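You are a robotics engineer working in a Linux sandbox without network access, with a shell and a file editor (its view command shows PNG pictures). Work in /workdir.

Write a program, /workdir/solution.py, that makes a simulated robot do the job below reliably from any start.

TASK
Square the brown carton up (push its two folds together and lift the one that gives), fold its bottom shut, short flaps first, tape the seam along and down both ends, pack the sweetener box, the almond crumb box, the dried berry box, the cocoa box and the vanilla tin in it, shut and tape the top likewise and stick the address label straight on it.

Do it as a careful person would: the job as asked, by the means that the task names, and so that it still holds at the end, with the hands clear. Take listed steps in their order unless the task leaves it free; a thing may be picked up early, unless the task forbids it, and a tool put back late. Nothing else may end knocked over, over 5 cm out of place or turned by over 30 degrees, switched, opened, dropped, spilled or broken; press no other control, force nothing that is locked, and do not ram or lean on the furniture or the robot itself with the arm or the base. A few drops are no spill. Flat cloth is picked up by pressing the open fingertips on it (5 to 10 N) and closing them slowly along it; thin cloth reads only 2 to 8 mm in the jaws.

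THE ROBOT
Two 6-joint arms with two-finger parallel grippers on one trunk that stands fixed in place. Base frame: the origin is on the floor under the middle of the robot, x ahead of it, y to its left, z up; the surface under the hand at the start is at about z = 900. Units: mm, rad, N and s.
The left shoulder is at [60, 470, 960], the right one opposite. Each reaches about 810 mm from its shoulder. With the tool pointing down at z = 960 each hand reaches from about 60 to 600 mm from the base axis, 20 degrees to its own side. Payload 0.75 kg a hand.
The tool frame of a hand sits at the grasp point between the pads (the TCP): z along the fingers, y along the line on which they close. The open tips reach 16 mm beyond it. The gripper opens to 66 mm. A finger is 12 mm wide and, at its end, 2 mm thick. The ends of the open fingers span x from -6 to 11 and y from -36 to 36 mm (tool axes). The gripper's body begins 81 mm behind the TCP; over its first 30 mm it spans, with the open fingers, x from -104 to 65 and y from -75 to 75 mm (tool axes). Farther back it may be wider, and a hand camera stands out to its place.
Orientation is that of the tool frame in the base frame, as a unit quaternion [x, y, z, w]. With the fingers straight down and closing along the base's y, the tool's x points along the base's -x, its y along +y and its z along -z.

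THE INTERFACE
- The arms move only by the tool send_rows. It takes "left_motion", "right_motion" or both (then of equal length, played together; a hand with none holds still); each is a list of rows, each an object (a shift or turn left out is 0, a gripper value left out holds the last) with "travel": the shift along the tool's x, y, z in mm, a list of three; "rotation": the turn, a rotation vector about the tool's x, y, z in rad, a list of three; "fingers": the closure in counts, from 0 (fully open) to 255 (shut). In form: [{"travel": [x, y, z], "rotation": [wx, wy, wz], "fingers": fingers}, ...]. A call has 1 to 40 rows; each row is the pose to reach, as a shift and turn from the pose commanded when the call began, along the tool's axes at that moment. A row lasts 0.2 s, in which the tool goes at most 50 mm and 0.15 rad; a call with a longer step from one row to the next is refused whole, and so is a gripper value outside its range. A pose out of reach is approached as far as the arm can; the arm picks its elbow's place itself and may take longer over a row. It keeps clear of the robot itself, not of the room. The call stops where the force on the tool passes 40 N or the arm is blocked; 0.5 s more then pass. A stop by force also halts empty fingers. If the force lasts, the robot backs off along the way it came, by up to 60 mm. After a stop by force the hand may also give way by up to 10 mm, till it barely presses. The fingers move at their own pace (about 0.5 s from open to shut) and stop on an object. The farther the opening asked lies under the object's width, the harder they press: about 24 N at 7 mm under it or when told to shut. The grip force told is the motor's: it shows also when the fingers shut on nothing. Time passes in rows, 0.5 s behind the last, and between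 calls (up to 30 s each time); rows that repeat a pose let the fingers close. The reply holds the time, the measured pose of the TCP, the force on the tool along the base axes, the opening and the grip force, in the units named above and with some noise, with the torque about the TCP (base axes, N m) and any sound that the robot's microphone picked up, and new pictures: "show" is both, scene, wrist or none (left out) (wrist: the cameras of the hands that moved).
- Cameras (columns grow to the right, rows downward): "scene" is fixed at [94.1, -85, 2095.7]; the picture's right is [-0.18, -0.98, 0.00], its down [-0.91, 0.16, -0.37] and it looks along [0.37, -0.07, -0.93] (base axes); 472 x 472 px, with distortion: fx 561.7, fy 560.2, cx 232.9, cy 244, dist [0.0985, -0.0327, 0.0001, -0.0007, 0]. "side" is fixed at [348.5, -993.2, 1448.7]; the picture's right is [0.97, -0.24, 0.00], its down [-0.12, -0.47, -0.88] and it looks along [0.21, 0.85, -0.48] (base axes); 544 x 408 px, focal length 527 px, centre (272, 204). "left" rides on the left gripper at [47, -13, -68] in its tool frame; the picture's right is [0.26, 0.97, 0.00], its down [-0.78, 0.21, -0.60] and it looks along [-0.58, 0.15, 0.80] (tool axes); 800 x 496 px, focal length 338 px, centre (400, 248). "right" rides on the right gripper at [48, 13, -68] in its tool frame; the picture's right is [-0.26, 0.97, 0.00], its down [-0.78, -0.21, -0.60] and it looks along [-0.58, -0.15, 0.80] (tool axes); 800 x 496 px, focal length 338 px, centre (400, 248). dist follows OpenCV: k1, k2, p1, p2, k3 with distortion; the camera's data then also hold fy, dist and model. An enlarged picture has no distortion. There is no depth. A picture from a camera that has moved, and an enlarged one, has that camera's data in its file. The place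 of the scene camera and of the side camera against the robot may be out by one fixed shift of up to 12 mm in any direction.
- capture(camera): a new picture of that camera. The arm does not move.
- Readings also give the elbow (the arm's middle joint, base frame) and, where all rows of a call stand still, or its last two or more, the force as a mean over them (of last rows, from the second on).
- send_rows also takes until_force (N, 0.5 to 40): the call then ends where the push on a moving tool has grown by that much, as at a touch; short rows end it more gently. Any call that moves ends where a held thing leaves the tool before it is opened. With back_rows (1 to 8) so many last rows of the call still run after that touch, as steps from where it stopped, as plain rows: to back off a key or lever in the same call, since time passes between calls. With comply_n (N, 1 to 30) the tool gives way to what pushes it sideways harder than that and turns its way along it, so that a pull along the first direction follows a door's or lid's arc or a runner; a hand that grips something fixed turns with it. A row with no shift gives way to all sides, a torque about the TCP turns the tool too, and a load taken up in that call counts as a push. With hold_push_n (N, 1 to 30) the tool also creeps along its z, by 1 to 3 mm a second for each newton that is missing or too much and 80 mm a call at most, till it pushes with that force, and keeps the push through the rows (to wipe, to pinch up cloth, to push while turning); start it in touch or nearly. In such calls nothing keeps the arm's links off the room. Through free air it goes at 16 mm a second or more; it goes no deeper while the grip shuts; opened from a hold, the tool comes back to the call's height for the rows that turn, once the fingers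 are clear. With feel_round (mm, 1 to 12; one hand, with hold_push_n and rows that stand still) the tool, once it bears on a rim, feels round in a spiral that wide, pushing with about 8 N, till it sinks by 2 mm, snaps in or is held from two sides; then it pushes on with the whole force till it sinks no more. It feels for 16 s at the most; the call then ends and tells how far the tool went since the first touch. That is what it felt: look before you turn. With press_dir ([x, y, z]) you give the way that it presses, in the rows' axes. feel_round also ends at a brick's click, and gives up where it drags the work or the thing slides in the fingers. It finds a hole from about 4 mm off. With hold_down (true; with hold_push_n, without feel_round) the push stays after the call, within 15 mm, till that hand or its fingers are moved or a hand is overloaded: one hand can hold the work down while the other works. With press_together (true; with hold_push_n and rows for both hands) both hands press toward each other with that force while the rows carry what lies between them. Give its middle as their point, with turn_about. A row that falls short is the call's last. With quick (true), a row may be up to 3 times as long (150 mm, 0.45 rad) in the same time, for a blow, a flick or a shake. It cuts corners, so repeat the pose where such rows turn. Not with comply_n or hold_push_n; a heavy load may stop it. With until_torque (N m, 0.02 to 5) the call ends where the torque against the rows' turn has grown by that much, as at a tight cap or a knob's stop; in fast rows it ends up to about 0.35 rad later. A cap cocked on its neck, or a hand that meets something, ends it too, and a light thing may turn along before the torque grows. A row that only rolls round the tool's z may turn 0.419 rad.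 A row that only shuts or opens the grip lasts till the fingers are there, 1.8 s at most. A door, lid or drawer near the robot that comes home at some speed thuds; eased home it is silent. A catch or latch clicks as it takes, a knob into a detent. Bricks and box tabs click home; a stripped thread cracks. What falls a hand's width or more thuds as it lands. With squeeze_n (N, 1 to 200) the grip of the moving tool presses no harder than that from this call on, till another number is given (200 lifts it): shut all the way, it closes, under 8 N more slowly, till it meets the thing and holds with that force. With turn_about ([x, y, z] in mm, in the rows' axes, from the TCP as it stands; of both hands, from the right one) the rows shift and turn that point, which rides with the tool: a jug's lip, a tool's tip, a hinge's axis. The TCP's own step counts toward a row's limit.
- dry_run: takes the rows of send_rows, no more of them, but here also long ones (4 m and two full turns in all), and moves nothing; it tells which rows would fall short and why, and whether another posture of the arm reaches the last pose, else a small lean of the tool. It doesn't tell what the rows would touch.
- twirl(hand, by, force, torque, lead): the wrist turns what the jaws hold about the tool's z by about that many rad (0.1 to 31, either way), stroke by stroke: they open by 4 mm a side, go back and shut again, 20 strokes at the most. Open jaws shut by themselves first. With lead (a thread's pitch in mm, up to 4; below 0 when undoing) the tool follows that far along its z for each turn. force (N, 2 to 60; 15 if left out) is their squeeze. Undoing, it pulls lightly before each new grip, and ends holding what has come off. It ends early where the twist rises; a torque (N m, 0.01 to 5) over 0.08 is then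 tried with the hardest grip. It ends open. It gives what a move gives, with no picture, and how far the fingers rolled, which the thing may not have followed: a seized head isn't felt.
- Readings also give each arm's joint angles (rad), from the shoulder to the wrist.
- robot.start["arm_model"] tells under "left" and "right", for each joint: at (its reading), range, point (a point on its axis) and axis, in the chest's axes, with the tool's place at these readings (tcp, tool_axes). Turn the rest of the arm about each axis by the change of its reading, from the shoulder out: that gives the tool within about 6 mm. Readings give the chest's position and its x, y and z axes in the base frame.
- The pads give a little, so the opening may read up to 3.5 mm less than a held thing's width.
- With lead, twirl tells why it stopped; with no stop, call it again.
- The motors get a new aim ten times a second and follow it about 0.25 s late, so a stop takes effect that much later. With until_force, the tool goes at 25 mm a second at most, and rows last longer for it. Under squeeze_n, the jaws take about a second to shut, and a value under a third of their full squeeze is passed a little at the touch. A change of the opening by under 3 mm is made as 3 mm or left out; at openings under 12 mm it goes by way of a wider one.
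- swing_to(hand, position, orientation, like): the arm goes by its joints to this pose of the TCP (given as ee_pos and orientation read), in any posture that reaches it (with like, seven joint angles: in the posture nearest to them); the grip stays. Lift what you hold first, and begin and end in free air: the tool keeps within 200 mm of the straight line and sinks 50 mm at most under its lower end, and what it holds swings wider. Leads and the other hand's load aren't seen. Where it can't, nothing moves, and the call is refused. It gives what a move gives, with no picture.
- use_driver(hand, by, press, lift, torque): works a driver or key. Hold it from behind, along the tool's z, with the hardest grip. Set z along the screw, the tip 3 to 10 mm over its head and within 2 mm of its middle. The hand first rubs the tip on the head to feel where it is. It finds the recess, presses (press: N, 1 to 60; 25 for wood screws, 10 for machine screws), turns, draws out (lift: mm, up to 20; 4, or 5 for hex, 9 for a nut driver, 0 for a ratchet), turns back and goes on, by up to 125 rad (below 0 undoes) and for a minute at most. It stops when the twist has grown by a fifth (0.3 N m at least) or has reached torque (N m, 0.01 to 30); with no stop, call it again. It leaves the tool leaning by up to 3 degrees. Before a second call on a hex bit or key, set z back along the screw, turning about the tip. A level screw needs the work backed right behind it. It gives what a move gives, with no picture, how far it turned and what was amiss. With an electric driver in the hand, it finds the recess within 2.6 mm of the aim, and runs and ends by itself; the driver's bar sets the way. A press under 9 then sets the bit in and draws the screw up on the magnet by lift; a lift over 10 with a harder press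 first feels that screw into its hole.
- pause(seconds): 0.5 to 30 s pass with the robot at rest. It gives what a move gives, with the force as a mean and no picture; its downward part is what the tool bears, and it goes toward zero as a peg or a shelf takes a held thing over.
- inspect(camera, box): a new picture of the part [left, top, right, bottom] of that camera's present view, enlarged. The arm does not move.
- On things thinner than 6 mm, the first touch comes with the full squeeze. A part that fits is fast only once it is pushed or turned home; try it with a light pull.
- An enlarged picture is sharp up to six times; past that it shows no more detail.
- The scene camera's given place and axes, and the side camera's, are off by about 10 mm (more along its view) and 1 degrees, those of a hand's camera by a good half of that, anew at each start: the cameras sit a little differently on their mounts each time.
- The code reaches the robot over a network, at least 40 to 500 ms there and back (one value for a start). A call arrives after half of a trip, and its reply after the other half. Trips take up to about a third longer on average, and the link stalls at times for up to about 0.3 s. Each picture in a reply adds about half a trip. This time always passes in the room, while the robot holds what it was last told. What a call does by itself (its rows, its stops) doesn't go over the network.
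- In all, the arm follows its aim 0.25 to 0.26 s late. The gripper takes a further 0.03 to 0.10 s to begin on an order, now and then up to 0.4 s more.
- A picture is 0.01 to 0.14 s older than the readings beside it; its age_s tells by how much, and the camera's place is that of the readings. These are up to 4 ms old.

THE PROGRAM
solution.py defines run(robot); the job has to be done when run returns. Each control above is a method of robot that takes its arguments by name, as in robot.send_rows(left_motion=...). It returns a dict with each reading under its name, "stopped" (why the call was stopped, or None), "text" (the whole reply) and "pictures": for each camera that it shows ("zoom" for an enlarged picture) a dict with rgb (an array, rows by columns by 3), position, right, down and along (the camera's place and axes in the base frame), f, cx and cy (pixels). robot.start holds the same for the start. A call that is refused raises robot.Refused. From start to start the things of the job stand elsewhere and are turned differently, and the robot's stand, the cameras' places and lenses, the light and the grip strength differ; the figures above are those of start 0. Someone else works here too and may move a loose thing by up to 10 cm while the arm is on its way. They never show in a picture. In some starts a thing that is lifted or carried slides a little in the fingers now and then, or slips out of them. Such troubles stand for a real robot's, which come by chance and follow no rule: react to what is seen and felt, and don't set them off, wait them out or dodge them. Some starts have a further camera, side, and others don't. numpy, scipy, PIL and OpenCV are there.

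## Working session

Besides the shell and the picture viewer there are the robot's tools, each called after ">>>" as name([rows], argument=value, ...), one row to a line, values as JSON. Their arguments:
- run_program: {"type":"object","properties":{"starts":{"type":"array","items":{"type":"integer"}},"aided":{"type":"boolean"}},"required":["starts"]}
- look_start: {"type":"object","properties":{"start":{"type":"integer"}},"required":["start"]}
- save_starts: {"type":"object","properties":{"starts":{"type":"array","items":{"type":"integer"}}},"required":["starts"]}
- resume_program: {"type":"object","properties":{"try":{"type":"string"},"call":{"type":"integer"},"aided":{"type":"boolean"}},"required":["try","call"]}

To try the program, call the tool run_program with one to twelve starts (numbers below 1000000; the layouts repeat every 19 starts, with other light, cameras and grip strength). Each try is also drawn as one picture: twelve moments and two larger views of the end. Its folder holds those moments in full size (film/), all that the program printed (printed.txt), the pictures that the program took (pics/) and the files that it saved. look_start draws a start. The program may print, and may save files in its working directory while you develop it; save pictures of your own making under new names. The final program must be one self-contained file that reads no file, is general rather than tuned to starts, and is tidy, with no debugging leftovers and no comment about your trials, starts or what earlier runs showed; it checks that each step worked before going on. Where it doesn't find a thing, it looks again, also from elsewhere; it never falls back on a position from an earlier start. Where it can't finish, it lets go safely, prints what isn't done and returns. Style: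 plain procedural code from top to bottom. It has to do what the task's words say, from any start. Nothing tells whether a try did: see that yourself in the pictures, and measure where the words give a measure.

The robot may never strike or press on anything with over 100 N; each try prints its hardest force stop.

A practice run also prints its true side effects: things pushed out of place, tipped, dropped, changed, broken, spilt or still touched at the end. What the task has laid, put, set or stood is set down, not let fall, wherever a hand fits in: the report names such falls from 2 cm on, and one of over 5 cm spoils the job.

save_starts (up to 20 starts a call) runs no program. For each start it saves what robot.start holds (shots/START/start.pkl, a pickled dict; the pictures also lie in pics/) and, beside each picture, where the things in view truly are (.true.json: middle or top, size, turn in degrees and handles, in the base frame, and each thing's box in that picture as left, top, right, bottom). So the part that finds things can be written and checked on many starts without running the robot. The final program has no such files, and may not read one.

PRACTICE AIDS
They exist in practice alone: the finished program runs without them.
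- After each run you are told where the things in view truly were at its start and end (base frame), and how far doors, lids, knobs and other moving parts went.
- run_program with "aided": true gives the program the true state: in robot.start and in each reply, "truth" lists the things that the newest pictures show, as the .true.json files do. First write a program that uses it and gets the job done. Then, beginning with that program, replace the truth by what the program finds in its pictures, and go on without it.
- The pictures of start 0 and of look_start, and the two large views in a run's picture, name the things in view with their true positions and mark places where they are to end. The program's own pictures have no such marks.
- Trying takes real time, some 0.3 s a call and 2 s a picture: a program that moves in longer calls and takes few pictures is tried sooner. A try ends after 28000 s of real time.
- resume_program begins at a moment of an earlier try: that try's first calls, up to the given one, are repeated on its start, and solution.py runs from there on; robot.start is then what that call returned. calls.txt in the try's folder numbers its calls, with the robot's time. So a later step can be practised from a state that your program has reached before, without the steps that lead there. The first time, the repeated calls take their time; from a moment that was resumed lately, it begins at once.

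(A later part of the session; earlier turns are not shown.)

```bash
cd /workdir && ls && wc -l src/*.py dev/*.py && cat src/a_base.py
```

```text
dev
mont.py
pics
runs
shots
show_truth.py
solution.py
src
start0
   432 src/a_base.py
    70 src/b_world.py
   535 src/d_steps.py
   254 src/e_tape.py
   211 src/f_pack.py
    58 src/g_label.py
     4 dev/c16.py
     7 dev/cams.py
    64 dev/devlib.py
    83 dev/dry.py
    13 dev/e1.py
    13 dev/e10.py
    13 dev/e11.py
    21 dev/e12.py
     7 dev/e13.py
     4 dev/e14.py
    17 dev/e15.py
     9 dev/e16.py
    13 dev/e17.py
    13 dev/e18.py
    21 dev/e19.py
    16 dev/e2.py
    13 dev/e20.py
    19 dev/e21.py
    13 dev/e22.py
    11 dev/e23.py
    18 dev/e3.py
    12 dev/e4.py
    33 dev/e5.py
    29 dev/e6.py
    20 dev/e7.py
    23 dev/e8.py
    21 dev/e9.py
    36 dev/f1.py
     2 dev/f2.py
    15 dev/fit_k.py
    22 dev/fit_sag.py
    31 dev/g0.py
    50 dev/g1.py
    10 dev/gunerr.py
    22 dev/h1.py
    14 dev/h2.py
     3 dev/h3.py
    15 dev/hm.py
    12 dev/k1.py
   240 dev/lib.py
   147 dev/lib0.py
    10 dev/mk.py
    32 dev/opt_pack.py
    16 dev/opt_tape.py
    17 dev/orth2.py
    16 dev/ortho.py
    18 dev/r1.py
    28 dev/sim.py
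    20 dev/tp.py
    15 dev/tp2.py
    11 dev/tp3.py
    27 dev/tp4.py
    12 dev/tp5.py
    94 dev/truth.py
     1 dev/u.py
     9 dev/vshow.py
     7 dev/x1.py
  3042 total
"""Makes up the brown carton, packs it, tapes it and labels it.

Units are mm, degrees and seconds; joint angles are in rad.
A frame is (origin, axes). The carton's frame has its origin on the table under the
carton's middle, and the axes: across (away from the robot), along (to the left), up.
A hand's pose is (point between the fingertips, tool axes[, opening of the jaws[, force that it exerts]]).
"""
import itertools
import re

import cv2
import numpy as np
from scipy.optimize import least_squares
from scipy.spatial.transform import Rotation

S = {}  # the robot, its last readings and what is known of the scene


class Failed(Exception):
    """A step could not be done."""


# ---------------------------------------------------------------- geometry

def vec(*a):
    return np.array(a if len(a) > 1 else a[0], float)


X, Y, UP = np.eye(3)
norm = np.linalg.norm


def unit(v):
    return v / norm(v)


def sin(deg):
    return np.sin(np.radians(deg))


def cos(deg):
    return np.cos(np.radians(deg))


def rx(deg):
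    c, s = cos(deg), sin(deg)
    return vec([1, 0, 0], [0, c, -s], [0, s, c])


def ry(deg):
    c, s = cos(deg), sin(deg)
    return vec([c, 0, s], [0, 1, 0], [-s, 0, c])


def rz(deg):
    c, s = cos(deg), sin(deg)
    return vec([c, -s, 0], [s, c, 0], [0, 0, 1])


def rot(v):
    return Rotation.from_rotvec(v).as_matrix()


def rotvec(R):
    return Rotation.from_matrix(R).as_rotvec()


def heading(v):
    return np.degrees(np.arctan2(v[1], v[0]))


def wrap(deg, period=360):
    return (deg + period / 2) % period - period / 2


def aim(azimuth, dip, roll=0):
    """Tool axes for fingers that point that way; at roll 0 the jaws close level."""
    return rz(azimuth) @ ry(90 + dip) @ rz(roll)


def at(frame, *local):
    return frame[0] + frame[1] @ vec(*local)


def local(frame, p):
    return (p - frame[0]) @ frame[1]


# ---------------------------------------------------------------- the arms

SHOULDER = {'left': vec(60, 470, 960), 'right': vec(60, -470, 960)}
MIRROR = {'left': -1, 'right': 1}
UPPER_ARM, FOREARM, HAND, ELBOW_OFFSET = 305.94, 300.0, 216.0, 0.1974
TIP = 16.0       # fingertips beyond the TCP
REACH = 596.0    # shoulder to wrist
OPEN = 66.0
Q_LOW = vec(-3.02, -1.78, 0.06, -3.02, 0.03, -3.02)
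Q_HIGH = vec(3.02, 1.19, 3.07, 3.02, 2.17, 3.02)
FRICTION = vec(.0045, .008, .008, .0024, .003, .005)  # how far each joint trails its command
STIFFNESS = vec(75, 180, 180, 68, 45, 23) * 1000      # N mm a rad
NO_FORCE = np.zeros(3)
EMPTY = {'lever': np.zeros(3), 'weight': 0, 'centre': np.zeros(3)}  # where a hand presses, and its load


def forward(hand, q):
    """Fingertips, tool axes, elbow and wrist for six joint angles."""
    d, m = np.degrees(q), MIRROR[hand]
    base = rz(m * d[0])
    fore = base @ ry(d[1] + d[2])
    R = fore @ rz(m * d[3]) @ ry(d[4]) @ rz(m * d[5])
    elbow = SHOULDER[hand] + base @ ry(np.degrees(q[1] + ELBOW_OFFSET))[:, 2] * UPPER_ARM
    wrist = elbow + fore[:, 2] * FOREARM
    return wrist + R[:, 2] * HAND, R, elbow, wrist


def inverse(hand, p, R):
    """Joint angles for a pose, or None."""
    d, m = p - R[:, 2] * HAND - SHOULDER[hand], MIRROR[hand]
    far = norm(d)
    if not 60 < far < UPPER_ARM + FOREARM - 1:
        return None
    turn, lean = np.arctan2(d[1], d[0]), np.arccos(d[2] / far)
    a = np.arccos((UPPER_ARM**2 + far**2 - FOREARM**2) / (2 * UPPER_ARM * far))
    b = np.arccos((FOREARM**2 + far**2 - UPPER_ARM**2) / (2 * FOREARM * far))
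    M = (rz(np.degrees(turn)) @ ry(np.degrees(lean + b))).T @ R
    q = vec(m * turn, lean - a - ELBOW_OFFSET, a + b + ELBOW_OFFSET,
            m * np.arctan2(M[1, 2], M[0, 2]), np.arccos(np.clip(M[2, 2], -1, 1)),
            m * np.arctan2(M[2, 1], -M[2, 0]))
    return q if (q > Q_LOW).all() and (q < Q_HIGH).all() else None


def stretch(hand, p, R):
    return norm(p - R[:, 2] * HAND - SHOULDER[hand])


def reachable(hand, p, R, *_):
    return stretch(hand, p, R) <= REACH and inverse(hand, p, R) is not None


def within_reach(hand, p, R):
    """The tool axes, leaned about the fingertips as far as the arm's length demands."""
    if stretch(hand, p, R) <= REACH:
        return R
    d = p - SHOULDER[hand]
    allowed = np.arccos(np.clip((d @ d + HAND**2 - REACH**2) / (2 * HAND * norm(d)), -1, 1))
    return rot(unit(np.cross(R[:, 2], d)) * (np.arccos(R[:, 2] @ unit(d)) - allowed)) @ R


def sag(hand, q):
    """How far the joints give under the arm's own weight."""
    _, R, elbow, wrist = forward(hand, q)
    out = vec(np.cos(q[0]), MIRROR[hand] * np.sin(q[0]), 0)
    upper, fore = (elbow - SHOULDER[hand]) @ out / 300, (wrist - elbow) @ out / 300
    tool, moment = R[:, 2] @ out, np.cross(UP, R[:, 2])
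    pitch_axis = R @ rz(-MIRROR[hand] * np.degrees(q[5]))[:, 1]
    return vec(0, .0164 * upper + .0097 * fore + .0047 * tool, .011 * fore - .002 * tool,
               .015 * MIRROR[hand] * moment @ unit(wrist - elbow), .005 * moment @ pitch_axis, 0)


def give(hand, q, force, lever):
    """How far the joints give when a point of the tool exerts a force."""
    def point(angles):
        tip, R = forward(hand, angles)[:2]
        return tip + R @ lever

    if not force.any():
        return 0
    return vec([(point(q + step) - point(q)) @ force for step in np.eye(6) * 1e-4]) / 1e-4 / STIFFNESS


# ---------------------------------------------------------------- clearance

def hand_points(hand, opening):
    """Points on the hand's surface (x, y, z from the fingertips, radius) in tool axes."""
    points = []
    for side in (-1, 1):
        for back in (0, 12, 24, 36, 52, 68):
            wide, thick = 6 + .34 * back, 2 + .36 * back
            points += [(x, side * (opening / 2 + y), -back, 0)
                       for x in (-wide, 0, wide) for y in (0, thick)]
    points += [(x, y, z, 0) for x in (-22, 22) for y in range(-75, 76, 15) for z in (-94, -124)]
    points += [(x, y, z, 0) for x in (-104, -80, -55) for y in (-22, 0, 22) for z in (-114, -156)]
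    points += [(55, 15 * MIRROR[hand], -92, 16), (35, 15 * MIRROR[hand], -102, 8)]
    return vec(points + [(0, 0, z, 35) for z in (-151, -181, -216)])


def block(centre, axes, size):
    return vec(centre), axes, vec(size) / 2


def distance(points, thing):
    centre, axes, half = thing
    d = np.abs((points[:, :3] - centre) @ axes) - half
    return (norm(np.maximum(d, 0), axis=1) + np.minimum(d.max(1), 0) - points[:, 3]).min()


def clearance(hand, p, R, opening, things):
    """The least distance between the hand in that pose and some blocks."""
    points = hand_points(hand, opening)
    points[:, :3] = p + points[:, :3] @ R.T
    return min((distance(points, t) for t in things), default=99.)


# ---------------------------------------------------------------- motion

def note(reply):
    """Keeps the readings of a reply, and what was heard."""
    S['calls'] += 1  #D
    S['read'].update(reply)
    S['heard'] += [word.strip() for word in (reply.get('heard') or '').split(',') if word]
    dev_note(reply)  #D
    return reply


def where(hand):
    R = Rotation.from_quat(S['read'][hand + '_orientation']).as_matrix()
    return vec(S['read'][hand + '_ee_pos']) + R[:, 2] * TIP, R


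def width(hand):
    return S['read'][hand + '_grip_width']


def goal(hand):
    return S[hand]['goal']


def lag(hand):
    """From where the fingertips, or the point of the tool that they hold, are told to be to where they are."""
    return where(hand)[0] - goal(hand)[0] + (where(hand)[1] - goal(hand)[1]) @ S[hand]['lever']


def restart_arm(hand):
    """Takes a free arm's state from its readings."""
    q = np.delete(vec(S['read'][hand + '_joint angles']), 2)
    arm = S.setdefault(hand, {'goal': (None, None, width(hand)), **EMPTY})
    arm.update(goal=(*where(hand), arm['goal'][2], NO_FORCE), sent=forward(hand, q - sag(hand, q))[:2],
               q=q, slack=np.zeros(6), trim=np.zeros(6))


def in_full(pose, last):
    """A pose with the last opening and with no force, unless it gives them."""
    return (*pose, *(last[2], NO_FORCE)[len(pose) - 2:])


def between(a, b, t):
    """The pose at the share t of the way from a to b."""
    return (a[0] + (b[0] - a[0]) * t, a[1] @ rot(rotvec(a[1].T @ b[1]) * t),
            *(u + (v - u) * t for u, v in zip(a[2:], b[2:])))


def rows_needed(a, b, speed, spin):
    turn = np.degrees(norm(rotvec(a[1].T @ b[1])))
    harder = norm(b[3] - a[3]) if len(a) > 3 else 0
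    return max(1, int(np.ceil(max(norm(b[0] - a[0]) / speed, turn / spin, harder / 1.5) - 1e-6)))


def commands(hand, path, keep_trim):
    """What to tell the arm so that it follows the path despite sag, friction and the force that it exerts."""
    arm, out = dict(S[hand]), []
    for pose in path:
        p, R, opening, force = in_full(pose, arm['goal'])
        if not keep_trim:
            moved = norm(p - arm['goal'][0]) / 200 + norm(rotvec(R.T @ arm['goal'][1]))
            arm['trim'] = arm['trim'] * np.exp(-moved)
        R = within_reach(hand, p, R)
        aimed = p + arm['trim'][:3]
        q = inverse(hand, aimed, within_reach(hand, aimed, rot(arm['trim'][3:]) @ R))
        if q is None or np.abs(q - arm['q']).max() > 1.2:
            dev_reach(hand, p, R, q, arm['q'])  #D
            raise Failed(f'the {hand} hand cannot reach {p.round()}')
        arm['slack'] = np.clip(arm['slack'] + 2 * (q - arm['q']) / FRICTION, -1, 1)
        arm['q'], arm['goal'] = q, (p, R, opening, force)
        told = (q - sag(hand, q) + FRICTION * arm['slack'] + give(hand, q, force, arm['lever'])
                + give(hand, q, arm['weight'] * UP, arm['centre']))
        out.append((*forward(hand, told)[:2], opening))
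    return out, arm


def row(start, pose):
    tcp, tcp0 = pose[0] - pose[1][:, 2] * TIP, start[0] - start[1][:, 2] * TIP
    return {'travel': ((tcp - tcp0) @ start[1]).tolist(),
            'rotation': rotvec(start[1].T @ pose[1]).tolist(),
            'fingers': int(round(255 * (1 - np.clip(pose[2] / OPEN, 0, 1))))}


def play(paths, keep_trim=False, stops=3):
    """Runs equally long lists of poses, one for each moving hand. It goes on after so many stops."""
    planned = {h: commands(h, path, keep_trim) for h, path in paths.items()}
    dev_path(paths)  #D
    poses, places = {h: [(*S[h]['sent'], planned[h][0][0][2])] for h in paths}, []
    for place, step in enumerate(zip(*(planned[h][0] for h in paths))):
        n = max(rows_needed(poses[h][-1], pose, 46, 8.4) for h, pose in zip(paths, step))
        places += [place] * n
        for h, pose in zip(paths, step):
            last = poses[h][-1]
            poses[h] += [between(last, pose, k / n) for k in range(1, n + 1)]
    done, size = 0, int(np.ceil(len(places) / np.ceil(len(places) / 40)))
    while done < len(places):
        end = min(len(places), done + size)
        for h in paths:
            for k in range(done + 1, end + 1):
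                if norm(rotvec(poses[h][done][1].T @ poses[h][k][1])) > 2.8:
                    end = min(end, k - 1)
        motion = {h + '_motion': [row(poses[h][done], pose) for pose in poses[h][done + 1:end + 1]]
                  for h in paths}
        for h in paths:
            S[h] = {**planned[h][1], 'sent': poses[h][end][:2]}
        reply = note(S['robot'].send_rows(**motion))
        if reply.get('stopped'):
            found = re.search(r'row (\d+)', reply['stopped'])
            place = places[min(done + int(found[1]), end) - 1 if found else done]
            return go_on({h: path[place:] for h, path in paths.items()}, reply['stopped'], keep_trim, stops)
        if 'out of reach' in reply['text']:
            for h in paths:
                restart_arm(h)
            raise Failed('a pose was out of reach')
        done = end


def go_on(rest, why, keep_trim, stops):
    """Plays the rest of a motion after a stop, at which both hands' commands fell back to their readings."""
    length = len(next(iter(rest.values())))
    paths = {h: rest.get(h, [goal(h)] * length) for h in SHOULDER}
    for h in SHOULDER:
        trim = S[h]['trim']
        restart_arm(h)
        S[h].update(sent=where(h), trim=trim)
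    slipped = 'left the tool' in why
    if not (slipped or stops):
        raise Failed('the arm was stopped')
    for h in SHOULDER:
        poses = [goal(h)] + [in_full(pose, goal(h)) for pose in paths[h]]
        paths[h] = [between(a, b, (k + 1) / n) for a, b, n in zip(poses, poses[1:], [5, 3, 2] + [1] * length)
                    for k in range(n)]
    play(paths, keep_trim, stops - (not slipped))


def move(speed=30, spin=7, keep_trim=False, **ways):
    """Moves hands together through a pose or a list of poses, at mm and degrees a row."""
    ways = {h: way if isinstance(way, list) else [way] for h, way in ways.items()}
    paths, last = {h: [] for h in ways}, {h: goal(h) for h in ways}
    for i in range(max(map(len, ways.values()))):
        to = {h: in_full(way[min(i, len(way) - 1)], last[h]) for h, way in ways.items()}
        n = max(rows_needed(last[h], to[h], speed, spin) for h in ways)
        for h in ways:
            paths[h] += [between(last[h], to[h], k / n) for k in range(1, n + 1)]
        last = to
    play(paths, keep_trim)


def together(steps):
    """Each hand's list of poses, from steps that give a pose for each hand."""
    steps = list(steps)
    return {h: [step[h] for step in steps] for h in steps[0]}


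def shifted(hand, offset):
    return goal(hand)[0] + offset, *goal(hand)[1:3]


def above(hand, pose, rise):
    """A pose that much higher, and nearer to the shoulder where the arm would be at full stretch."""
    p, R = pose[0] + rise * UP, pose[1]
    inward = unit((SHOULDER[hand] - p) * (1, 1, 0))
    while stretch(hand, p, R) > max(REACH - rise / 4, 560):
        p = p + 2 * inward
    return p, R, *pose[2:3]


def lift_off(hand, rise, speed=18):
    """Takes the pressure off a hand, where it is, and raises it."""
    pose = where(hand)[0], *goal(hand)[1:3]
    move(speed=speed, **{hand: [above(hand, pose, up) for up in (4, 16, rise)]})


def jaws(hand, opening):
    """Opens or shuts the jaws and gives the width that they come to."""
    p, R, _, force = goal(hand)
    play({hand: [(p, R, opening, force)]}, True)
    return width(hand)


def wait(seconds):
    note(S['robot'].pause(seconds=seconds))


def settle(*hands, within=1.2):
    """Trims the commands until free hands are where they are told to be."""
    for _ in range(3):
        off = [h for h in hands if within < norm(lag(h)) < 25 + norm(S[h]['lever']) / 10]
        if not off:
            return
        for h in off:
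            error = np.concatenate([where(h)[0] - goal(h)[0], rotvec(where(h)[1] @ goal(h)[1].T)])
            S[h]['trim'] = S[h]['trim'] - 0.8 * error
        play({h: [goal(h)] for h in off}, True)


def lower_until_stopped(hand, most, step=5):
    """Lowers a hand until it stays behind its command, and gives its fingertips' height."""
    for _ in range(int(np.ceil(most / step))):
        move(speed=step, keep_trim=True, **{hand: shifted(hand, -step * UP)})
        if lag(hand)[2] > 4.5:
            return where(hand)[0][2]
    raise Failed(f'the {hand} hand met nothing below it')


def press_down(hand, newtons):
    """Presses on what is just under the fingertips, and gives their height."""
    for _ in range(3):
        p, R, opening, force = goal(hand)
        move(speed=6, keep_trim=True, **{hand: (p + UP * lag(hand)[2] * force.any(), R, opening, -newtons * UP)})
        if abs(lag(hand)[2]) < 4:
            break
    return where(hand)[0][2]


def joint_path(hand, pose):
    """Poses on the way to one far off, with the joints turning evenly."""
    p, R, opening, _ = in_full(pose, goal(hand))
    q0, q1 = S[hand]['q'], inverse(hand, p, within_reach(hand, p, R))
    if q1 is None:
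        dev_reach(hand, p, R, q1, q0)  #D
        raise Failed(f'the {hand} hand cannot reach {p.round()}')
    n = int(np.abs(q1 - q0).max() / 0.15) + 2
    return [(*forward(hand, q0 + (q1 - q0) * k / n)[:2], opening) for k in range(1, n + 1)]


def swing(speed=44, **poses):
    """Brings hands to far poses through free air."""
    move(speed=speed, spin=8.2, **{h: joint_path(h, pose) for h, pose in poses.items()})
```

```bash
cd /workdir && cat src/b_world.py && cat src/d_steps.py
```

```text
# ---------------------------------------------------------------- the things

TABLE = 900.0
WALL, FLAP, CARD = 96.0, 72.0, 3.0
LONG_WALL, SHORT_WALL = 210.0, 145.0    # from fold to fold
HALF_LENGTH, HALF_WIDTH = 107.0, 74.0   # from the carton's middle to the middle of its walls
LID = {'bottom': 171.0, 'top': 101.0}   # height of that end of the carton while it is up
LONG_HINGE, SHORT_HINGE = -1.5, -5.5    # the hinges' heights against that
FLOOR = 7.0
FLAT_REACH = WALL / 2 + FLAP            # from the flat carton's middle line to its flaps' edges
FLAT_HALF = (LONG_WALL + SHORT_WALL) / 2

# Length, width and height of each item, and its place in the carton (across, along).
ITEMS = {'sweetener box': (vec(85, 48, 36), (31, -50)),
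         'almond crumb box': (vec(85, 48, 36), (31, 50)),
         'dried berry box': (vec(62, 42, 34), (-36, -63)),
         'cocoa box': (vec(62, 42, 34), (-36, 63)),
         'vanilla tin': (vec(43, 43, 40), (-36, 0))}
BOARD = vec(300, 320, 14)
LABEL = vec(114, 76)
LABEL_HEIGHT = 89.0

# The tape gun's frame: x from the handle to the roller, z along the roller.
ROLL, ROLL_RADIUS = vec(37, 9, 0), 54.0
ROLLER, ROLLER_RADIUS = vec(141.5, -50.4, 0), 12.0
HANDLE = vec(-38, -18.6, -14)
GUN_HEIGHT, GUN_WEIGHT = 29.0, 2.7
GUN_GIVE = 0.008   # degrees by which it turns in the fingers for each N mm


def flat_frame(x, y, azimuth, z=TABLE):
    return vec(x, y, z), rz(azimuth)


def standing(frame, size, *offset):
    """A block that stands on a frame's origin, or at an offset from it."""
    return block(at(frame, *(offset or (0, 0, 0))) + UP * size[2] / 2, frame[1], size)


def on_flap(half, hinge, angle, radius, outside=0):
    """Distance from the carton's middle, and height, of a point of a flap bent inward."""
    return (half - radius * sin(angle) + outside * cos(angle),
            hinge + radius * cos(angle) + outside * sin(angle))


def carton_blocks(end, short, long):
    """The carton's walls, and its upper flaps at these angles."""
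    frame, blocks = S['carton'], []
    for turn, half, length, hinge, angle in ((0, HALF_WIDTH, HALF_LENGTH, LONG_HINGE, long),
                                             (90, HALF_LENGTH, HALF_WIDTH, SHORT_HINGE, short)):
        for axes in (frame[1] @ rz(turn), frame[1] @ rz(turn + 180)):
            top = LID[end] + hinge
            out, up = on_flap(half, top, angle, FLAP / 2)
            blocks += [standing((frame[0], axes), (CARD, 2 * length, top), half, 0, 0),
                       block(at((frame[0], axes), out, 0, up), axes @ ry(-angle), (CARD, 2 * length, FLAP))]
    return blocks


def surroundings(but=None):
    """The table, the things behind the board and the things of the job beside the carton, as blocks."""
    behind = vec(S['board'][0][0] + BOARD[0] / 2 + 25, 0, TABLE), ry(30)
    return [block((S['edge'] + 500, 0, TABLE - 50), np.eye(3), (1000, 3000, 100)),
            block(at(behind, 50, 0, 150), behind[1], (100, 3000, 400)),
            standing(S['board'], BOARD),
            standing(S['label'], (120, 118, LABEL_HEIGHT), 26, 0, -LABEL_HEIGHT),
            block(S['label'][0], S['label'][1], (*LABEL, 4)),
            standing(S['gun'], (307, 125, 2 * GUN_HEIGHT), 0, 0, -GUN_HEIGHT),
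            *(standing(S[name], size) for name, (size, _) in ITEMS.items() if name != but and name in S)]


# ---------------------------------------------------------------- helpers for the steps

PARK = {'left': (vec(200, 560, 1150), aim(30, 80)), 'right': (vec(200, -560, 1150), aim(-30, 80))}


def require(ok, trouble):
    if not ok:
        raise Failed(trouble)


def holds(hand, size):
    return size - 4.5 < width(hand) < size + 3 and width(hand) > 1


def park(*hands):
    swing(**{h: PARK[h] for h in hands})


def back_off(hand, by, rise=0):
    """The pose that much farther back along the fingers, and higher."""
    return shifted(hand, -by * goal(hand)[1][:, 2] + rise * UP)


def moved_with(pose, old, new):
    """The pose of a hand that takes the frame old to new."""
    turn = new[1] @ old[1].T
    return new[0] + turn @ (pose[0] - old[0]), turn @ pose[1]


def plan_places():
    """Where the carton is squared and where it stands: right of the board, clear of the gun."""
    x = max(S['board'][0][0], 470)
    board_edge = S['board'][0][1] - BOARD[1] / 2
    gun_edge = S['gun'][0][1] + 63
    S['prying'] = max(455, S['edge'] + 165), min(board_edge - 18, -60)
    S['squaring'] = flat_frame(x - 35, min(board_edge - 62, 10), 0)
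    S['creasing'] = flat_frame(x - 20, max(board_edge - 175, min(board_edge - 110, gun_edge + 270)), 0)
    centre = vec(x - 85, min(board_edge - 135, -170), TABLE)
    S['bench'] = centre, rz(heading(centre - SHOULDER['right']))
    S['turning'] = flat_frame(centre[0] + 10, max(centre[1] - 12, min(board_edge - 147, gun_edge + 305)), 18)
    S['packing'] = vec(centre[0], min(board_edge - 255, -240), TABLE), S['bench'][1]


# ---------------------------------------------------------------- squaring the carton up

LIP, SLOT = 228.0, 185.0   # from the left fold: where the upper flap overhangs the lower, and where it is held
SKEW = -7                 # the right hand's turn in the plane of the flap that it holds


def at_flap(flat, along, depth, height, skew):
    """The open right hand with its lower fingertip that far in from the flat carton's near edge."""
    R = flat[1] @ aim(0, 32, -90) @ ry(skew)
    return at(flat, depth - FLAT_REACH, -along, height) - R[:, 1] * OPEN / 2, R, OPEN


def left_tip_at(points, azimuths):
    """The shut left hand with its fingertips at the first of some low points that leaves it room."""
    things, tilts = surroundings()[1:], [aim(*a) for a in itertools.product(azimuths, (58, 52, 47, 43), (0, 30, -30))]
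    for point in points:
        rooms = [(clearance('left', point, R, 0, things), R) for R in tilts
                 if stretch('left', point + 15 * UP, R) < REACH - 2]
        room, R = max(rooms, key=lambda r: min(r[0], 16) - r[1][2, 2], default=(0, None))
        if room > 8:
            return point, R, 0


def prying_way(flat, skew, table=0):
    """Along the table to the lower flap's edge, up over it, and in under the upper flap."""
    return [at_flap(flat, along, depth, table + height, turn) for along, depth, height, turn in (
        (LIP, -18, 4, skew), (LIP, -13, 1, skew), (LIP, 10, 1, skew), (LIP, 11, 4, skew), (LIP, 14, 7, skew),
        (LIP - 8, 21, 8, skew), (SLOT, 34, 10, SKEW))]


def plan_prying(flat):
    """The left hand's pose on the flat carton and the right hand's skew, if both hands get there."""
    def easy(p, R, _):
        q = inverse('right', p, R)
        return q is not None and q[4] > .25 and -2.6 < q[3] < 0 and stretch('right', p, R) > 190

    press = left_tip_at([at(flat, across, -along, 9) for along in (85, 70, 55, 42) for across in (-35, -85)],
                        range(-80, -29, 10))
    for skew in (-8, 0, 10, 20):
        if (press and at(flat, -18 - FLAT_REACH, -LIP, 0)[0] > S['edge'] + 8
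                and all(easy(*pose) for pose in prying_way(flat, skew) + [at_flap(flat, LIP, -18, 110, skew)])):
            return press, skew


def touch_down(point):
    """Sets the shut right fingers down at a point, and gives their height there."""
    R = aim(heading(point - SHOULDER['right']), 82)
    swing(right=(point + 110 * UP, R, 0))
    move(speed=25, right=(point + 16 * UP, R))
    settle('right')
    return lower_until_stopped('right', 35)


def turn_flat(flat):
    """Turns the flat carton straight by a push on one end of a long edge, where there is room for that."""
    middle, angle, pushes = at(flat, 0, -FLAT_HALF, 0), -4 - heading(flat[1][:, 0]), []
    for side, offset in itertools.product((1, -1), (155, 130, 105)):
        arm = flat[1] @ vec(-side * (FLAT_REACH + 7), -side * np.sign(angle) * offset, 0)
        travel = side * flat[1][:, 0] * np.radians(abs(angle)) * 115**2 / offset
        way = [middle + t * rz(t * angle / 2) @ travel + rz(t * angle) @ arm for t in np.linspace(0, 1, 5)]
        way.insert(0, way[0] - 16 * unit(travel))
        poses = [(p + 5 * UP, aim(heading(p - SHOULDER['right']), 82), 0) for p in way]
        if way[0][0] > S['edge'] + 10 and all(
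                reachable('right', *p) and clearance('right', *p, surroundings()[1:]) > 14 for p in poses):
            pushes.append((abs((middle + travel)[0] - S['prying'][0]), way, middle + travel))
    if not pushes:
        return None
    _, way, middle = min(pushes, key=lambda push: push[0])
    print('shove', way[0], way[-1], angle)  #D
    height = touch_down(way[0]) + 3 - TABLE
    R = goal('right')[1]
    move(speed=9, right=[(p + height * UP, R) for p in way])
    move(speed=25, right=[(way[-1] + 8 * unit(way[0] - way[1]) + up * UP, R) for up in (14, 130)])
    return middle + FLAT_HALF * rz(-4)[:, 1], rz(-4)


def beside_board(flat, x):
    """The flat carton with its middle at x, and as near to the board as it fits."""
    y = S['prying'][1] - FLAT_REACH * abs(flat[1][1, 0])
    return vec(x + FLAT_HALF * flat[1][0, 1], y, TABLE), flat[1]


def drag_flat(flat, target):
    """Presses on the flat carton's middle and slides it along."""
    print('shove drag', flat[0], target[0], heading(flat[1][:, 0]))  #D
    touch_down(at(flat, 0, -FLAT_HALF, 11))
    end = where('right')[0] + target[0] - flat[0]
    for _ in range(3):
        rest = (end - where('right')[0]) * (1, 1, 0)
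        if norm(rest) > 3:
            move(speed=10, keep_trim=True, right=shifted('right', rest))
    lift_off('right', 120)
    return target


def pinch_upper_layer():
    """Holds the flat carton down, slides a finger between its layers and takes the upper long flap."""
    expected = None
    for _ in range(8):
        flat = see_flat(expected)
        plan = plan_prying(flat)
        if plan is None:
            target = beside_board(flat, S['prying'][0])
            if abs(heading(flat[1][:, 0]) + 4) < 6 or plan_prying((target[0] - 6 * Y, target[1])):
                expected = drag_flat(flat, target)
            else:
                expected = turn_flat(flat) or drag_flat(flat, beside_board(flat, S['edge'] + 215))
            park('right')
            continue
        (point, R, _), skew = plan
        swing(left=above('left', (point, R, 0), 120), right=at_flap(flat, LIP, -18, 110, skew))
        move(speed=22, left=(point + 14 * UP, R), right=at_flap(flat, LIP, -18, 18, skew))
        settle('left', 'right')
        move(speed=8, keep_trim=True, left=[(point, R), (point, R, 0, -9 * UP)])
        lower_until_stopped('right', 38)
        tip, R = where('right')
        table = (tip + R[:, 1] * OPEN / 2)[2] - TABLE
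        rep('left', 'press'); rep('right', 'table %.1f' % table); cart()  #D
        move(speed=4, keep_trim=True, right=prying_way(flat, skew, table))
        rep('right', 'in'); cart()  #D
        shut_slowly('right')
        rep('right', 'pinch'); cart()  #D
        held = holds('right', CARD)
        if not held:
            jaws('right', OPEN)
            move(speed=10, right=[at_flap(flat, LIP, -30, table + 8, skew), at_flap(flat, LIP, -30, 110, skew)])
        if held:
            move(speed=6, right=shifted('right', -12 * UP))
        lift_off('left', 120)
        if held:
            return see_flat(flat)
        park('left', 'right')
    raise Failed('the upper layer of the flat carton could not be pinched')


def shut_slowly(hand):
    p, R, opening, _ = goal(hand)
    play({hand: [(p, R, opening * t) for t in np.linspace(1, 0, 8)[1:]]}, True)


def push_folds_together(flat):
    """Holds the left fold while the upper layer, with the right fold, is lifted and pushed at it."""
    move(speed=10, spin=2.5, right=moved_with(goal('right'), flat, S['squaring']))
    cart('placed')  #D
    along = S['squaring'][1][:, 1]
    stop = left_tip_at([at(S['squaring'], across, -15, 9) for across in (-30, -42, -60, -80)], (-75, -65, -55))
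    require(stop, 'the left hand does not reach the left fold')
    point, R, _ = stop
    swing(left=above('left', stop, 110))
    move(speed=20, left=(point + 18 * UP, R))
    settle('left')
    move(speed=6, keep_trim=True, left=[(point, R), (point, R, 0, -8 * UP)])
    rep('left', 'stop'); cart()  #D
    start, held = goal('right')[:2]

    def opened(angle, wall):
        outward = along * sin(wall) + UP * cos(wall)
        return {'right': (start + SHORT_WALL * (along * (1 - cos(angle)) + UP * sin(angle)), held),
                'left': (point + 17 * (along * (1 - cos(wall)) + UP * sin(wall)) + 4 * (outward - UP), R, 0,
                         -(8 - wall / 20) * unit(outward + UP))}

    move(speed=8, keep_trim=True, **together(opened(a, 0.85 * a) for a in range(12, 73, 12)))
    wait(6)
    rep('right', 'arc'); rep('left'); cart()  #D
    require(holds('right', CARD), 'the carton slipped from the fingers')
    move(speed=10, keep_trim=True, **together(opened(a, a) for a in (56, 40)))
    move(speed=12, left=above('left', (where('left')[0] + 12 * along, R, 0), 20),
         right=shifted('right', -35 * along + 15 * UP))
    cart('sprung')  #D
    lift_off('left', 110)
    park('left')


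def crease_corners():
    """Leans the open tube on its left fold and bends it past square, so that it stays square."""
    def leaning(angle, roll, lift=0):
        frame = S['creasing'][0] + (lift + 1) * UP, rx(-roll)
        return (at(frame, -82, SHORT_WALL * (1 - cos(angle)) - SLOT, SHORT_WALL * sin(angle) + 6),
                frame[1] @ aim(0, 10, -90) @ ry(SKEW))

    for _ in range(3):
        move(speed=20, spin=5, right=leaning(40, 60, 35))
        cart('leaning')  #D
        move(speed=11, spin=3.5, right=[leaning(*a) for a in (
            (40, 60), (55, 60), (75, 55), (95, 40), (115, 22), (130, 8), (149, 3))])
        wait(8)
        rep('right', 'over'); cart()  #D
        bent = lag('right')[2] < 26
        move(speed=12, right=[leaning(115, 4), leaning(90, 4, 10), leaning(90, 0, 50)])
        cart('hang')  #D
        require(holds('right', CARD), 'the carton slipped from the fingers')
        if bent:
            return
    raise Failed('the carton would not bend square')


def stand_bottom_up():
    """Turns the tube's near end up and stands it as near to its place as the arm reaches."""
    centre, axes = S['bench']

    def holding(back, lift, dip, along=60):
        return (at((centre, axes), SHORT_WALL / 2 - back, along, LID['bottom'] + 33 + lift),
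                axes @ aim(0, dip, -90) @ ry(SKEW))

    while not reachable('right', *holding(8, 20, 88, 68)):
        centre = centre - 5 * axes[:, 0]
    p, R = goal('right')[:2]
    high = vec(p[0], (p[1] + holding(0, 0, 0)[0][1]) / 2, 1200)
    move(speed=25, spin=5, right=[(high - 40 * UP, aim(5, 20, -90) @ ry(SKEW)),
                                  (high, aim(20, 50, -90) @ ry(SKEW)), holding(60, 85, 72)])
    cart('up')  #D
    move(speed=9, spin=3, right=[holding(40, 48, 80), holding(16, 28, 86), holding(8, 20, 88)])
    lower_until_stopped('right', 45, 4)
    rep('right', 'stood'); cart()  #D
    move(speed=5, right=[(where('right')[0] + shift * axes[:, 1], goal('right')[1]) for shift in (0, 8)])
    jaws('right', 22)
    move(speed=12, right=back_off('right', 55))
    cart('free')  #D
    S['carton'] = centre, axes
    park('right')


def holding_short_flap(end, side, across, angle=0, radius=52):
    out, up = on_flap(HALF_LENGTH, LID[end] + SHORT_HINGE, angle, radius)
    return at(S['carton'], across, side * out, up), S['carton'][1] @ rx(side * angle) @ aim(0, 82)


def pinch_short_flap(end, side, across):
    swing(right=(*holding_short_flap(end, side, across, 0, 108), 44))
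    settle('right')
    move(speed=12, right=holding_short_flap(end, side, across))
    jaws('right', 0)
    return holds('right', CARD)


def drag_to(place):
    move(speed=9, spin=2.5, right=moved_with(goal('right'), S['carton'], place))
    S['carton'] = place


def by_end_walls(frame, height, gap=0, force=0):
    """Both hands, shut, at the carton's end walls."""
    along, reach = frame[1][:, 1], HALF_LENGTH + CARD / 2 + gap
    return {'left': (at(frame, 0, reach, height), frame[1] @ aim(-90, 33), 0, -force * along),
            'right': (at(frame, 0, -reach, height), frame[1] @ aim(62, 40), 0, force * along)}


def by_long_walls(frame, height, gap=0, force=0):
    """The open right hand at the near wall, and the shut left one opposite the middle between its fingertips."""
    across, reach = frame[1][:, 0], HALF_WIDTH + 6 + gap
    return {'left': (at(frame, reach, 60, height), frame[1] @ aim(-110, 36), 0, -force * across),
            'right': (at(frame, -reach, 60, height), frame[1] @ aim(0, 48), OPEN, force * across)}


def slide_to(place, end, clamp):
    """Clamps the carton and moves it. Slanting fingertips slide on the card, so it follows only the way they press."""
    carton, height = S['carton'], LID[end] - 22
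    swing(**{h: above(h, pose, 105) for h, pose in clamp(carton, height, 30).items()})
    move(speed=20, **clamp(carton, height, 20))
    settle('left', 'right', within=3)
    move(speed=6, keep_trim=True, **together([clamp(carton, height), clamp(carton, height, 0, 4)]))
    move(speed=7, spin=2, **clamp(place, height, 0, 4))
    rel('left', 'slid'); rel('right'); cart()  #D
    move(speed=12, **together([clamp(place, height), clamp(place, height, 22),
                               {h: above(h, pose, 105) for h, pose in clamp(place, height, 30).items()}]))
    S['carton'] = place
    park('left', 'right')


def bring_to(place, end, short, long, within=16):
    """Finds the carton and, if need be, moves it to a place: by a short flap if they stand up."""
    aimed_turn = 0
    for attempt in range(5):
        S['carton'] = carton = see_carton(end, short, long)
        across, along, _ = local(carton, place[0])
        turn = wrap(heading(place[1][:, 0]) - heading(carton[1][:, 0]))
        if max(abs(across), abs(along), abs(turn) * 2.5) < within * (1 + attempt / 4):
            return
        if not short:
            if pinch_short_flap(end, -1, 0):
                drag_to(place)
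            jaws('right', 30)
            move(speed=15, right=shifted('right', 55 * UP))
            park('right')
        elif (max(abs(across), abs(turn) * 2.5) > min(abs(along), within)
              and stretch('left', *by_long_walls(carton, LID[end] - 22)['left'][:2]) < REACH + 12):
            aimed_turn += np.clip(turn, -5, 5) * (attempt > 0)
            slide_to((place[0], rz(aimed_turn) @ place[1]), end, by_long_walls)
        else:
            slide_to((at(carton, 0, along, 0), place[1]), end, by_end_walls)
    raise Failed('the carton could not be brought to its place')


def square_up():
    push_folds_together(pinch_upper_layer())
    crease_corners()
    stand_bottom_up()


# ---------------------------------------------------------------- folding flaps

SPLAY = 35   # how far the top's long flaps rest outward while the carton is packed


def on_short_flap(end, side, angle, radius, opening=OPEN):
    """The right hand, upright, with its inner fingertip on a short flap and its outer one off the carton."""
    out, up = on_flap(HALF_LENGTH, LID[end] + SHORT_HINGE, angle, radius, 1.5)
    return at(S['carton'], 20, side * (out + opening / 2), up), S['carton'][1] @ aim(0, 80), opening


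def crease_short_flap(end, side):
    """Presses a short flap far in, as it springs back by two fifths: at its wall, or else down to the items."""
    squeeze = [on_short_flap(end, side, 130 + 22 * t, 42, OPEN - 45 * t) for t in np.linspace(0, 1, 8)]
    if end == 'top':
        squeeze = [on_short_flap(end, side, angle, 44) for angle in (133, 138, 143)]
    move(speed=7, right=[on_short_flap(end, side, a, r) for a, r in ((90, 46), (112, 43), (130, 42))])
    cart('130')  #D
    play({'right': squeeze})
    wait(9)
    rep('right', 'squeezed'); cart()  #D
    play({'right': squeeze[::-2] + squeeze[:1]})
    move(speed=15, right=[on_short_flap(end, side, *a) for a in ((105, 42), (80, 42), (35, 100), (20, 108))])
    cart('free')  #D


def bend_short_flap(end, side, long):
    """Pinches a short flap, draws the carton to its place by it, and bends it half way in."""
    for _ in range(3):
        S['carton'] = see_carton(end, 0, long)
        bent = pinch_short_flap(end, side, 22)
        if bent:
            drag_to(S['bench'])
            move(speed=8, spin=4, right=[holding_short_flap(end, side, 22, a) for a in range(10, 51, 10)])
            wait(3)
            rep('right', 'bent'); cart()  #D
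            bent = width('right') < 8
            move(speed=9, spin=5, right=[holding_short_flap(end, side, 22, a) for a in (40, 28 * bent)])
        jaws('right', 26)
        move(speed=15, right=back_off('right', 60))
        cart('free')  #D
        park('right')
        if bent:
            return
    raise Failed('a short flap would not bend')


def push_short_flaps_in(end, bent):
    """Pushes both short flaps in at once, so that the light carton stays where it is."""
    def left(angle, radius, outside=4):
        out, up = on_flap(HALF_LENGTH, LID[end] + SHORT_HINGE, angle, radius, outside)
        force = S['carton'][1] @ vec(0, -cos(angle), -sin(angle)) * max(0, angle - 25) / 25
        return at(S['carton'], 20, out, up), S['carton'][1] @ aim(-90, 37, 90), 0, force

    def right(angle, radius, outside=0):
        p, R, opening = on_short_flap(end, -1, angle, radius)
        return p - outside * S['carton'][1][:, 1], R, opening

    swing(left=left(0, 110, 70), right=right(0, 110, 10))
    move(speed=20, left=left(bent - 15, 54, 14), right=right(bent - 15, 54, 12))
    settle('left', 'right')
    cart('ready')  #D
    angles = range(bent - 5, 81, 10)
    move(speed=6, left=[left(a, 54 - a / 15) for a in angles],
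         right=[right(a, 54 - a / 15, max(0, 7 - max(a, 20) / 4)) for a in angles])
    cart('80')  #D
    move(speed=6, left=left(100, 47), right=right(90, 46))
    rep('left', 'in')  #D
    crease_short_flap(end, -1)
    move(speed=15, left=[left(80, 47)[:3], left(50, 50)[:3], left(20, 70, 70)])
    park('left', 'right')


def fold_short_flaps(end, long):
    """Folds both short flaps, while the long ones stand at that angle."""
    for side in (1, -1):
        bend_short_flap(end, side, long)
    S['carton'] = see_carton(end, 25, long)
    push_short_flaps_in(end, 25)
    S['carton'] = see_carton(end, 70, long)
    swing(right=on_short_flap(end, 1, 35, 110))
    move(speed=20, right=on_short_flap(end, 1, 48, 50))
    settle('right')
    move(speed=7, right=on_short_flap(end, 1, 70, 47))
    crease_short_flap(end, 1)
    park('right')


def by_long_flap(end, hand, inward, up, push=(0, 0)):
    """The shut left hand by the far flap, or the open right one by the near flap; it pushes inward and down."""
    side, axes = MIRROR[hand], S['carton'][1]
    R, opening = (aim(-90, 36), 0) if hand == 'left' else (aim(0, 88), OPEN - 6)
    return (at(S['carton'], side * (inward - HALF_WIDTH), 60, LID[end] + LONG_HINGE + up), axes @ R, opening,
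            axes @ vec(side * push[0], 0, -push[1]))


def on_long_flap(end, hand, angle, outside=0, newtons=0):
    out, up = on_flap(0, 0, angle, 56, 7 - max(angle, 0) / 18 + outside)
    return by_long_flap(end, hand, -out, up, (newtons * cos(angle), newtons * sin(angle)))


def crease_long_flap(end, hand, rest, backed_at, newtons):
    """Folds a long flap shut and lets it spring back, while the other hand backs the opposite side."""
    other = next(h for h in SHOULDER if h != hand)

    def backing(gap, push=0):
        return by_long_walls(S['carton'], LID[end] + backed_at, gap, push)[other]

    def pushing(pose):
        return {hand: pose, other: backing(0, 0.75 * abs(pose[3] @ S['carton'][1][:, 0]))}

    edge = FLAP * sin(min(rest, 0))
    way = [by_long_flap(end, hand, inward, 50, (push, push / 3))
           for inward, push in ((edge - 40, 0), (edge - 16, 0), (edge / 2 - 5, 5), (8, 6), (27, newtons - 2))]
    if rest > 25:
        way = [on_long_flap(end, hand, rest - 12, outside) for outside in (22, 4)]
    swing(**{h: by_long_flap(end, h, -50 + edge * (h == hand), 115) for h in SHOULDER})
    move(speed=20, **{hand: way[0], other: backing(24)})
    settle('left', 'right', within=5)
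    move(speed=6, keep_trim=True, **together(map(pushing, way[1:])))
    rel(hand, 'broken'); rel(other); cart()  #D
    move(speed=5, keep_trim=True, **together(pushing(on_long_flap(end, hand, angle, 0, newtons))
                                             for angle in (45, 55, 65, 80, 93) if angle > rest))
    rel(hand, 'shut'); rel(other); cart()  #D
    wait(4)
    move(speed=12, **{hand: [on_long_flap(end, hand, *a) for a in ((88,), (70, 5), (50, 10), (20, 30))],
                      other: [backing(0), backing(0), backing(0), backing(25)]})
    cart('gable')  #D
    move(**{h: by_long_flap(end, h, -50, 115) for h in SHOULDER})
    park('left', 'right')


def fold_long_flap(end, hand, backed_at):
    """Creases the near flap with the right hand or the far one with the left, until it is seen to stay bent."""
    for newtons in (8.5, 11, 13, None):
        rest = see_flap(end, hand)
        if rest > 47:
            return
        require(newtons, 'a long flap would not fold')
        centre, axes = S['carton']
        turn = wrap(heading(S['bench'][1][:, 0]) - heading(axes[:, 0]))
        S['carton'] = centre, rz(np.clip(turn, -7, 7)) @ axes
        crease_long_flap(end, hand, rest, backed_at, newtons)


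def fold_bottom():
    fold_short_flaps('bottom', 0)
    ckpt('short')  #D
    fold_long_flap('bottom', 'right', 6)
    fold_long_flap('bottom', 'left', -14)


def trap_short_flaps(rest):
    """Wedges the top's short flaps down with the open right hand, while the left bends the far flap over them."""
    carton = S['carton']
    gap, R = at(carton, -30, 0, LID['top'] + SHORT_HINGE), carton[1] @ aim(0, 80)

    def holding(angle, back=0):
        out, up = on_flap(HALF_WIDTH, LID['top'] + LONG_HINGE, angle, 46)
        axes = carton[1] @ ry(-angle) @ aim(-90, 26, 180)
        return at(carton, out, 72, up) - back * axes[:, 2], axes

    swing(right=(gap + 110 * UP, R, OPEN), left=(*holding(rest, 110), 44))
    move(speed=20, right=(gap + 32 * UP, R), left=holding(rest, 55))
    settle('left', 'right', within=2.5)
    move(speed=8, right=(gap - 27 * UP, R), left=holding(rest))
    jaws('left', 0)
    rel('right', 'wedge'); rel('left'); cart()  #D
    if holds('left', CARD):
        move(speed=7, spin=3.5, left=[holding(angle) for angle in np.linspace(rest, 72, 12)[1:]])
        wait(5)
        rel('left', 'bent'); rep('left'); cart()  #D
        move(speed=9, spin=5, left=[holding(angle) for angle in (60, 50, 40)])
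        rest = 40
    jaws('left', 24)
    move(speed=15, left=holding(rest, 75), right=(gap + 40 * UP, R))
    cart('free')  #D
    move(left=shifted('left', 70 * UP), right=(gap + 110 * UP, R))
    park('left', 'right')


def fold_top():
    fold_short_flaps('top', -SPLAY)
    ckpt('topshort')  #D
    for attempt in range(4):
        rest = see_flap('top', 'left')
        if rest > 28:
            break
        require(attempt < 3, 'the short flaps would not stay down')
        trap_short_flaps(rest)
    ckpt('trapped')  #D
    fold_long_flap('top', 'right', -20)
    fold_long_flap('top', 'left', -20)
```

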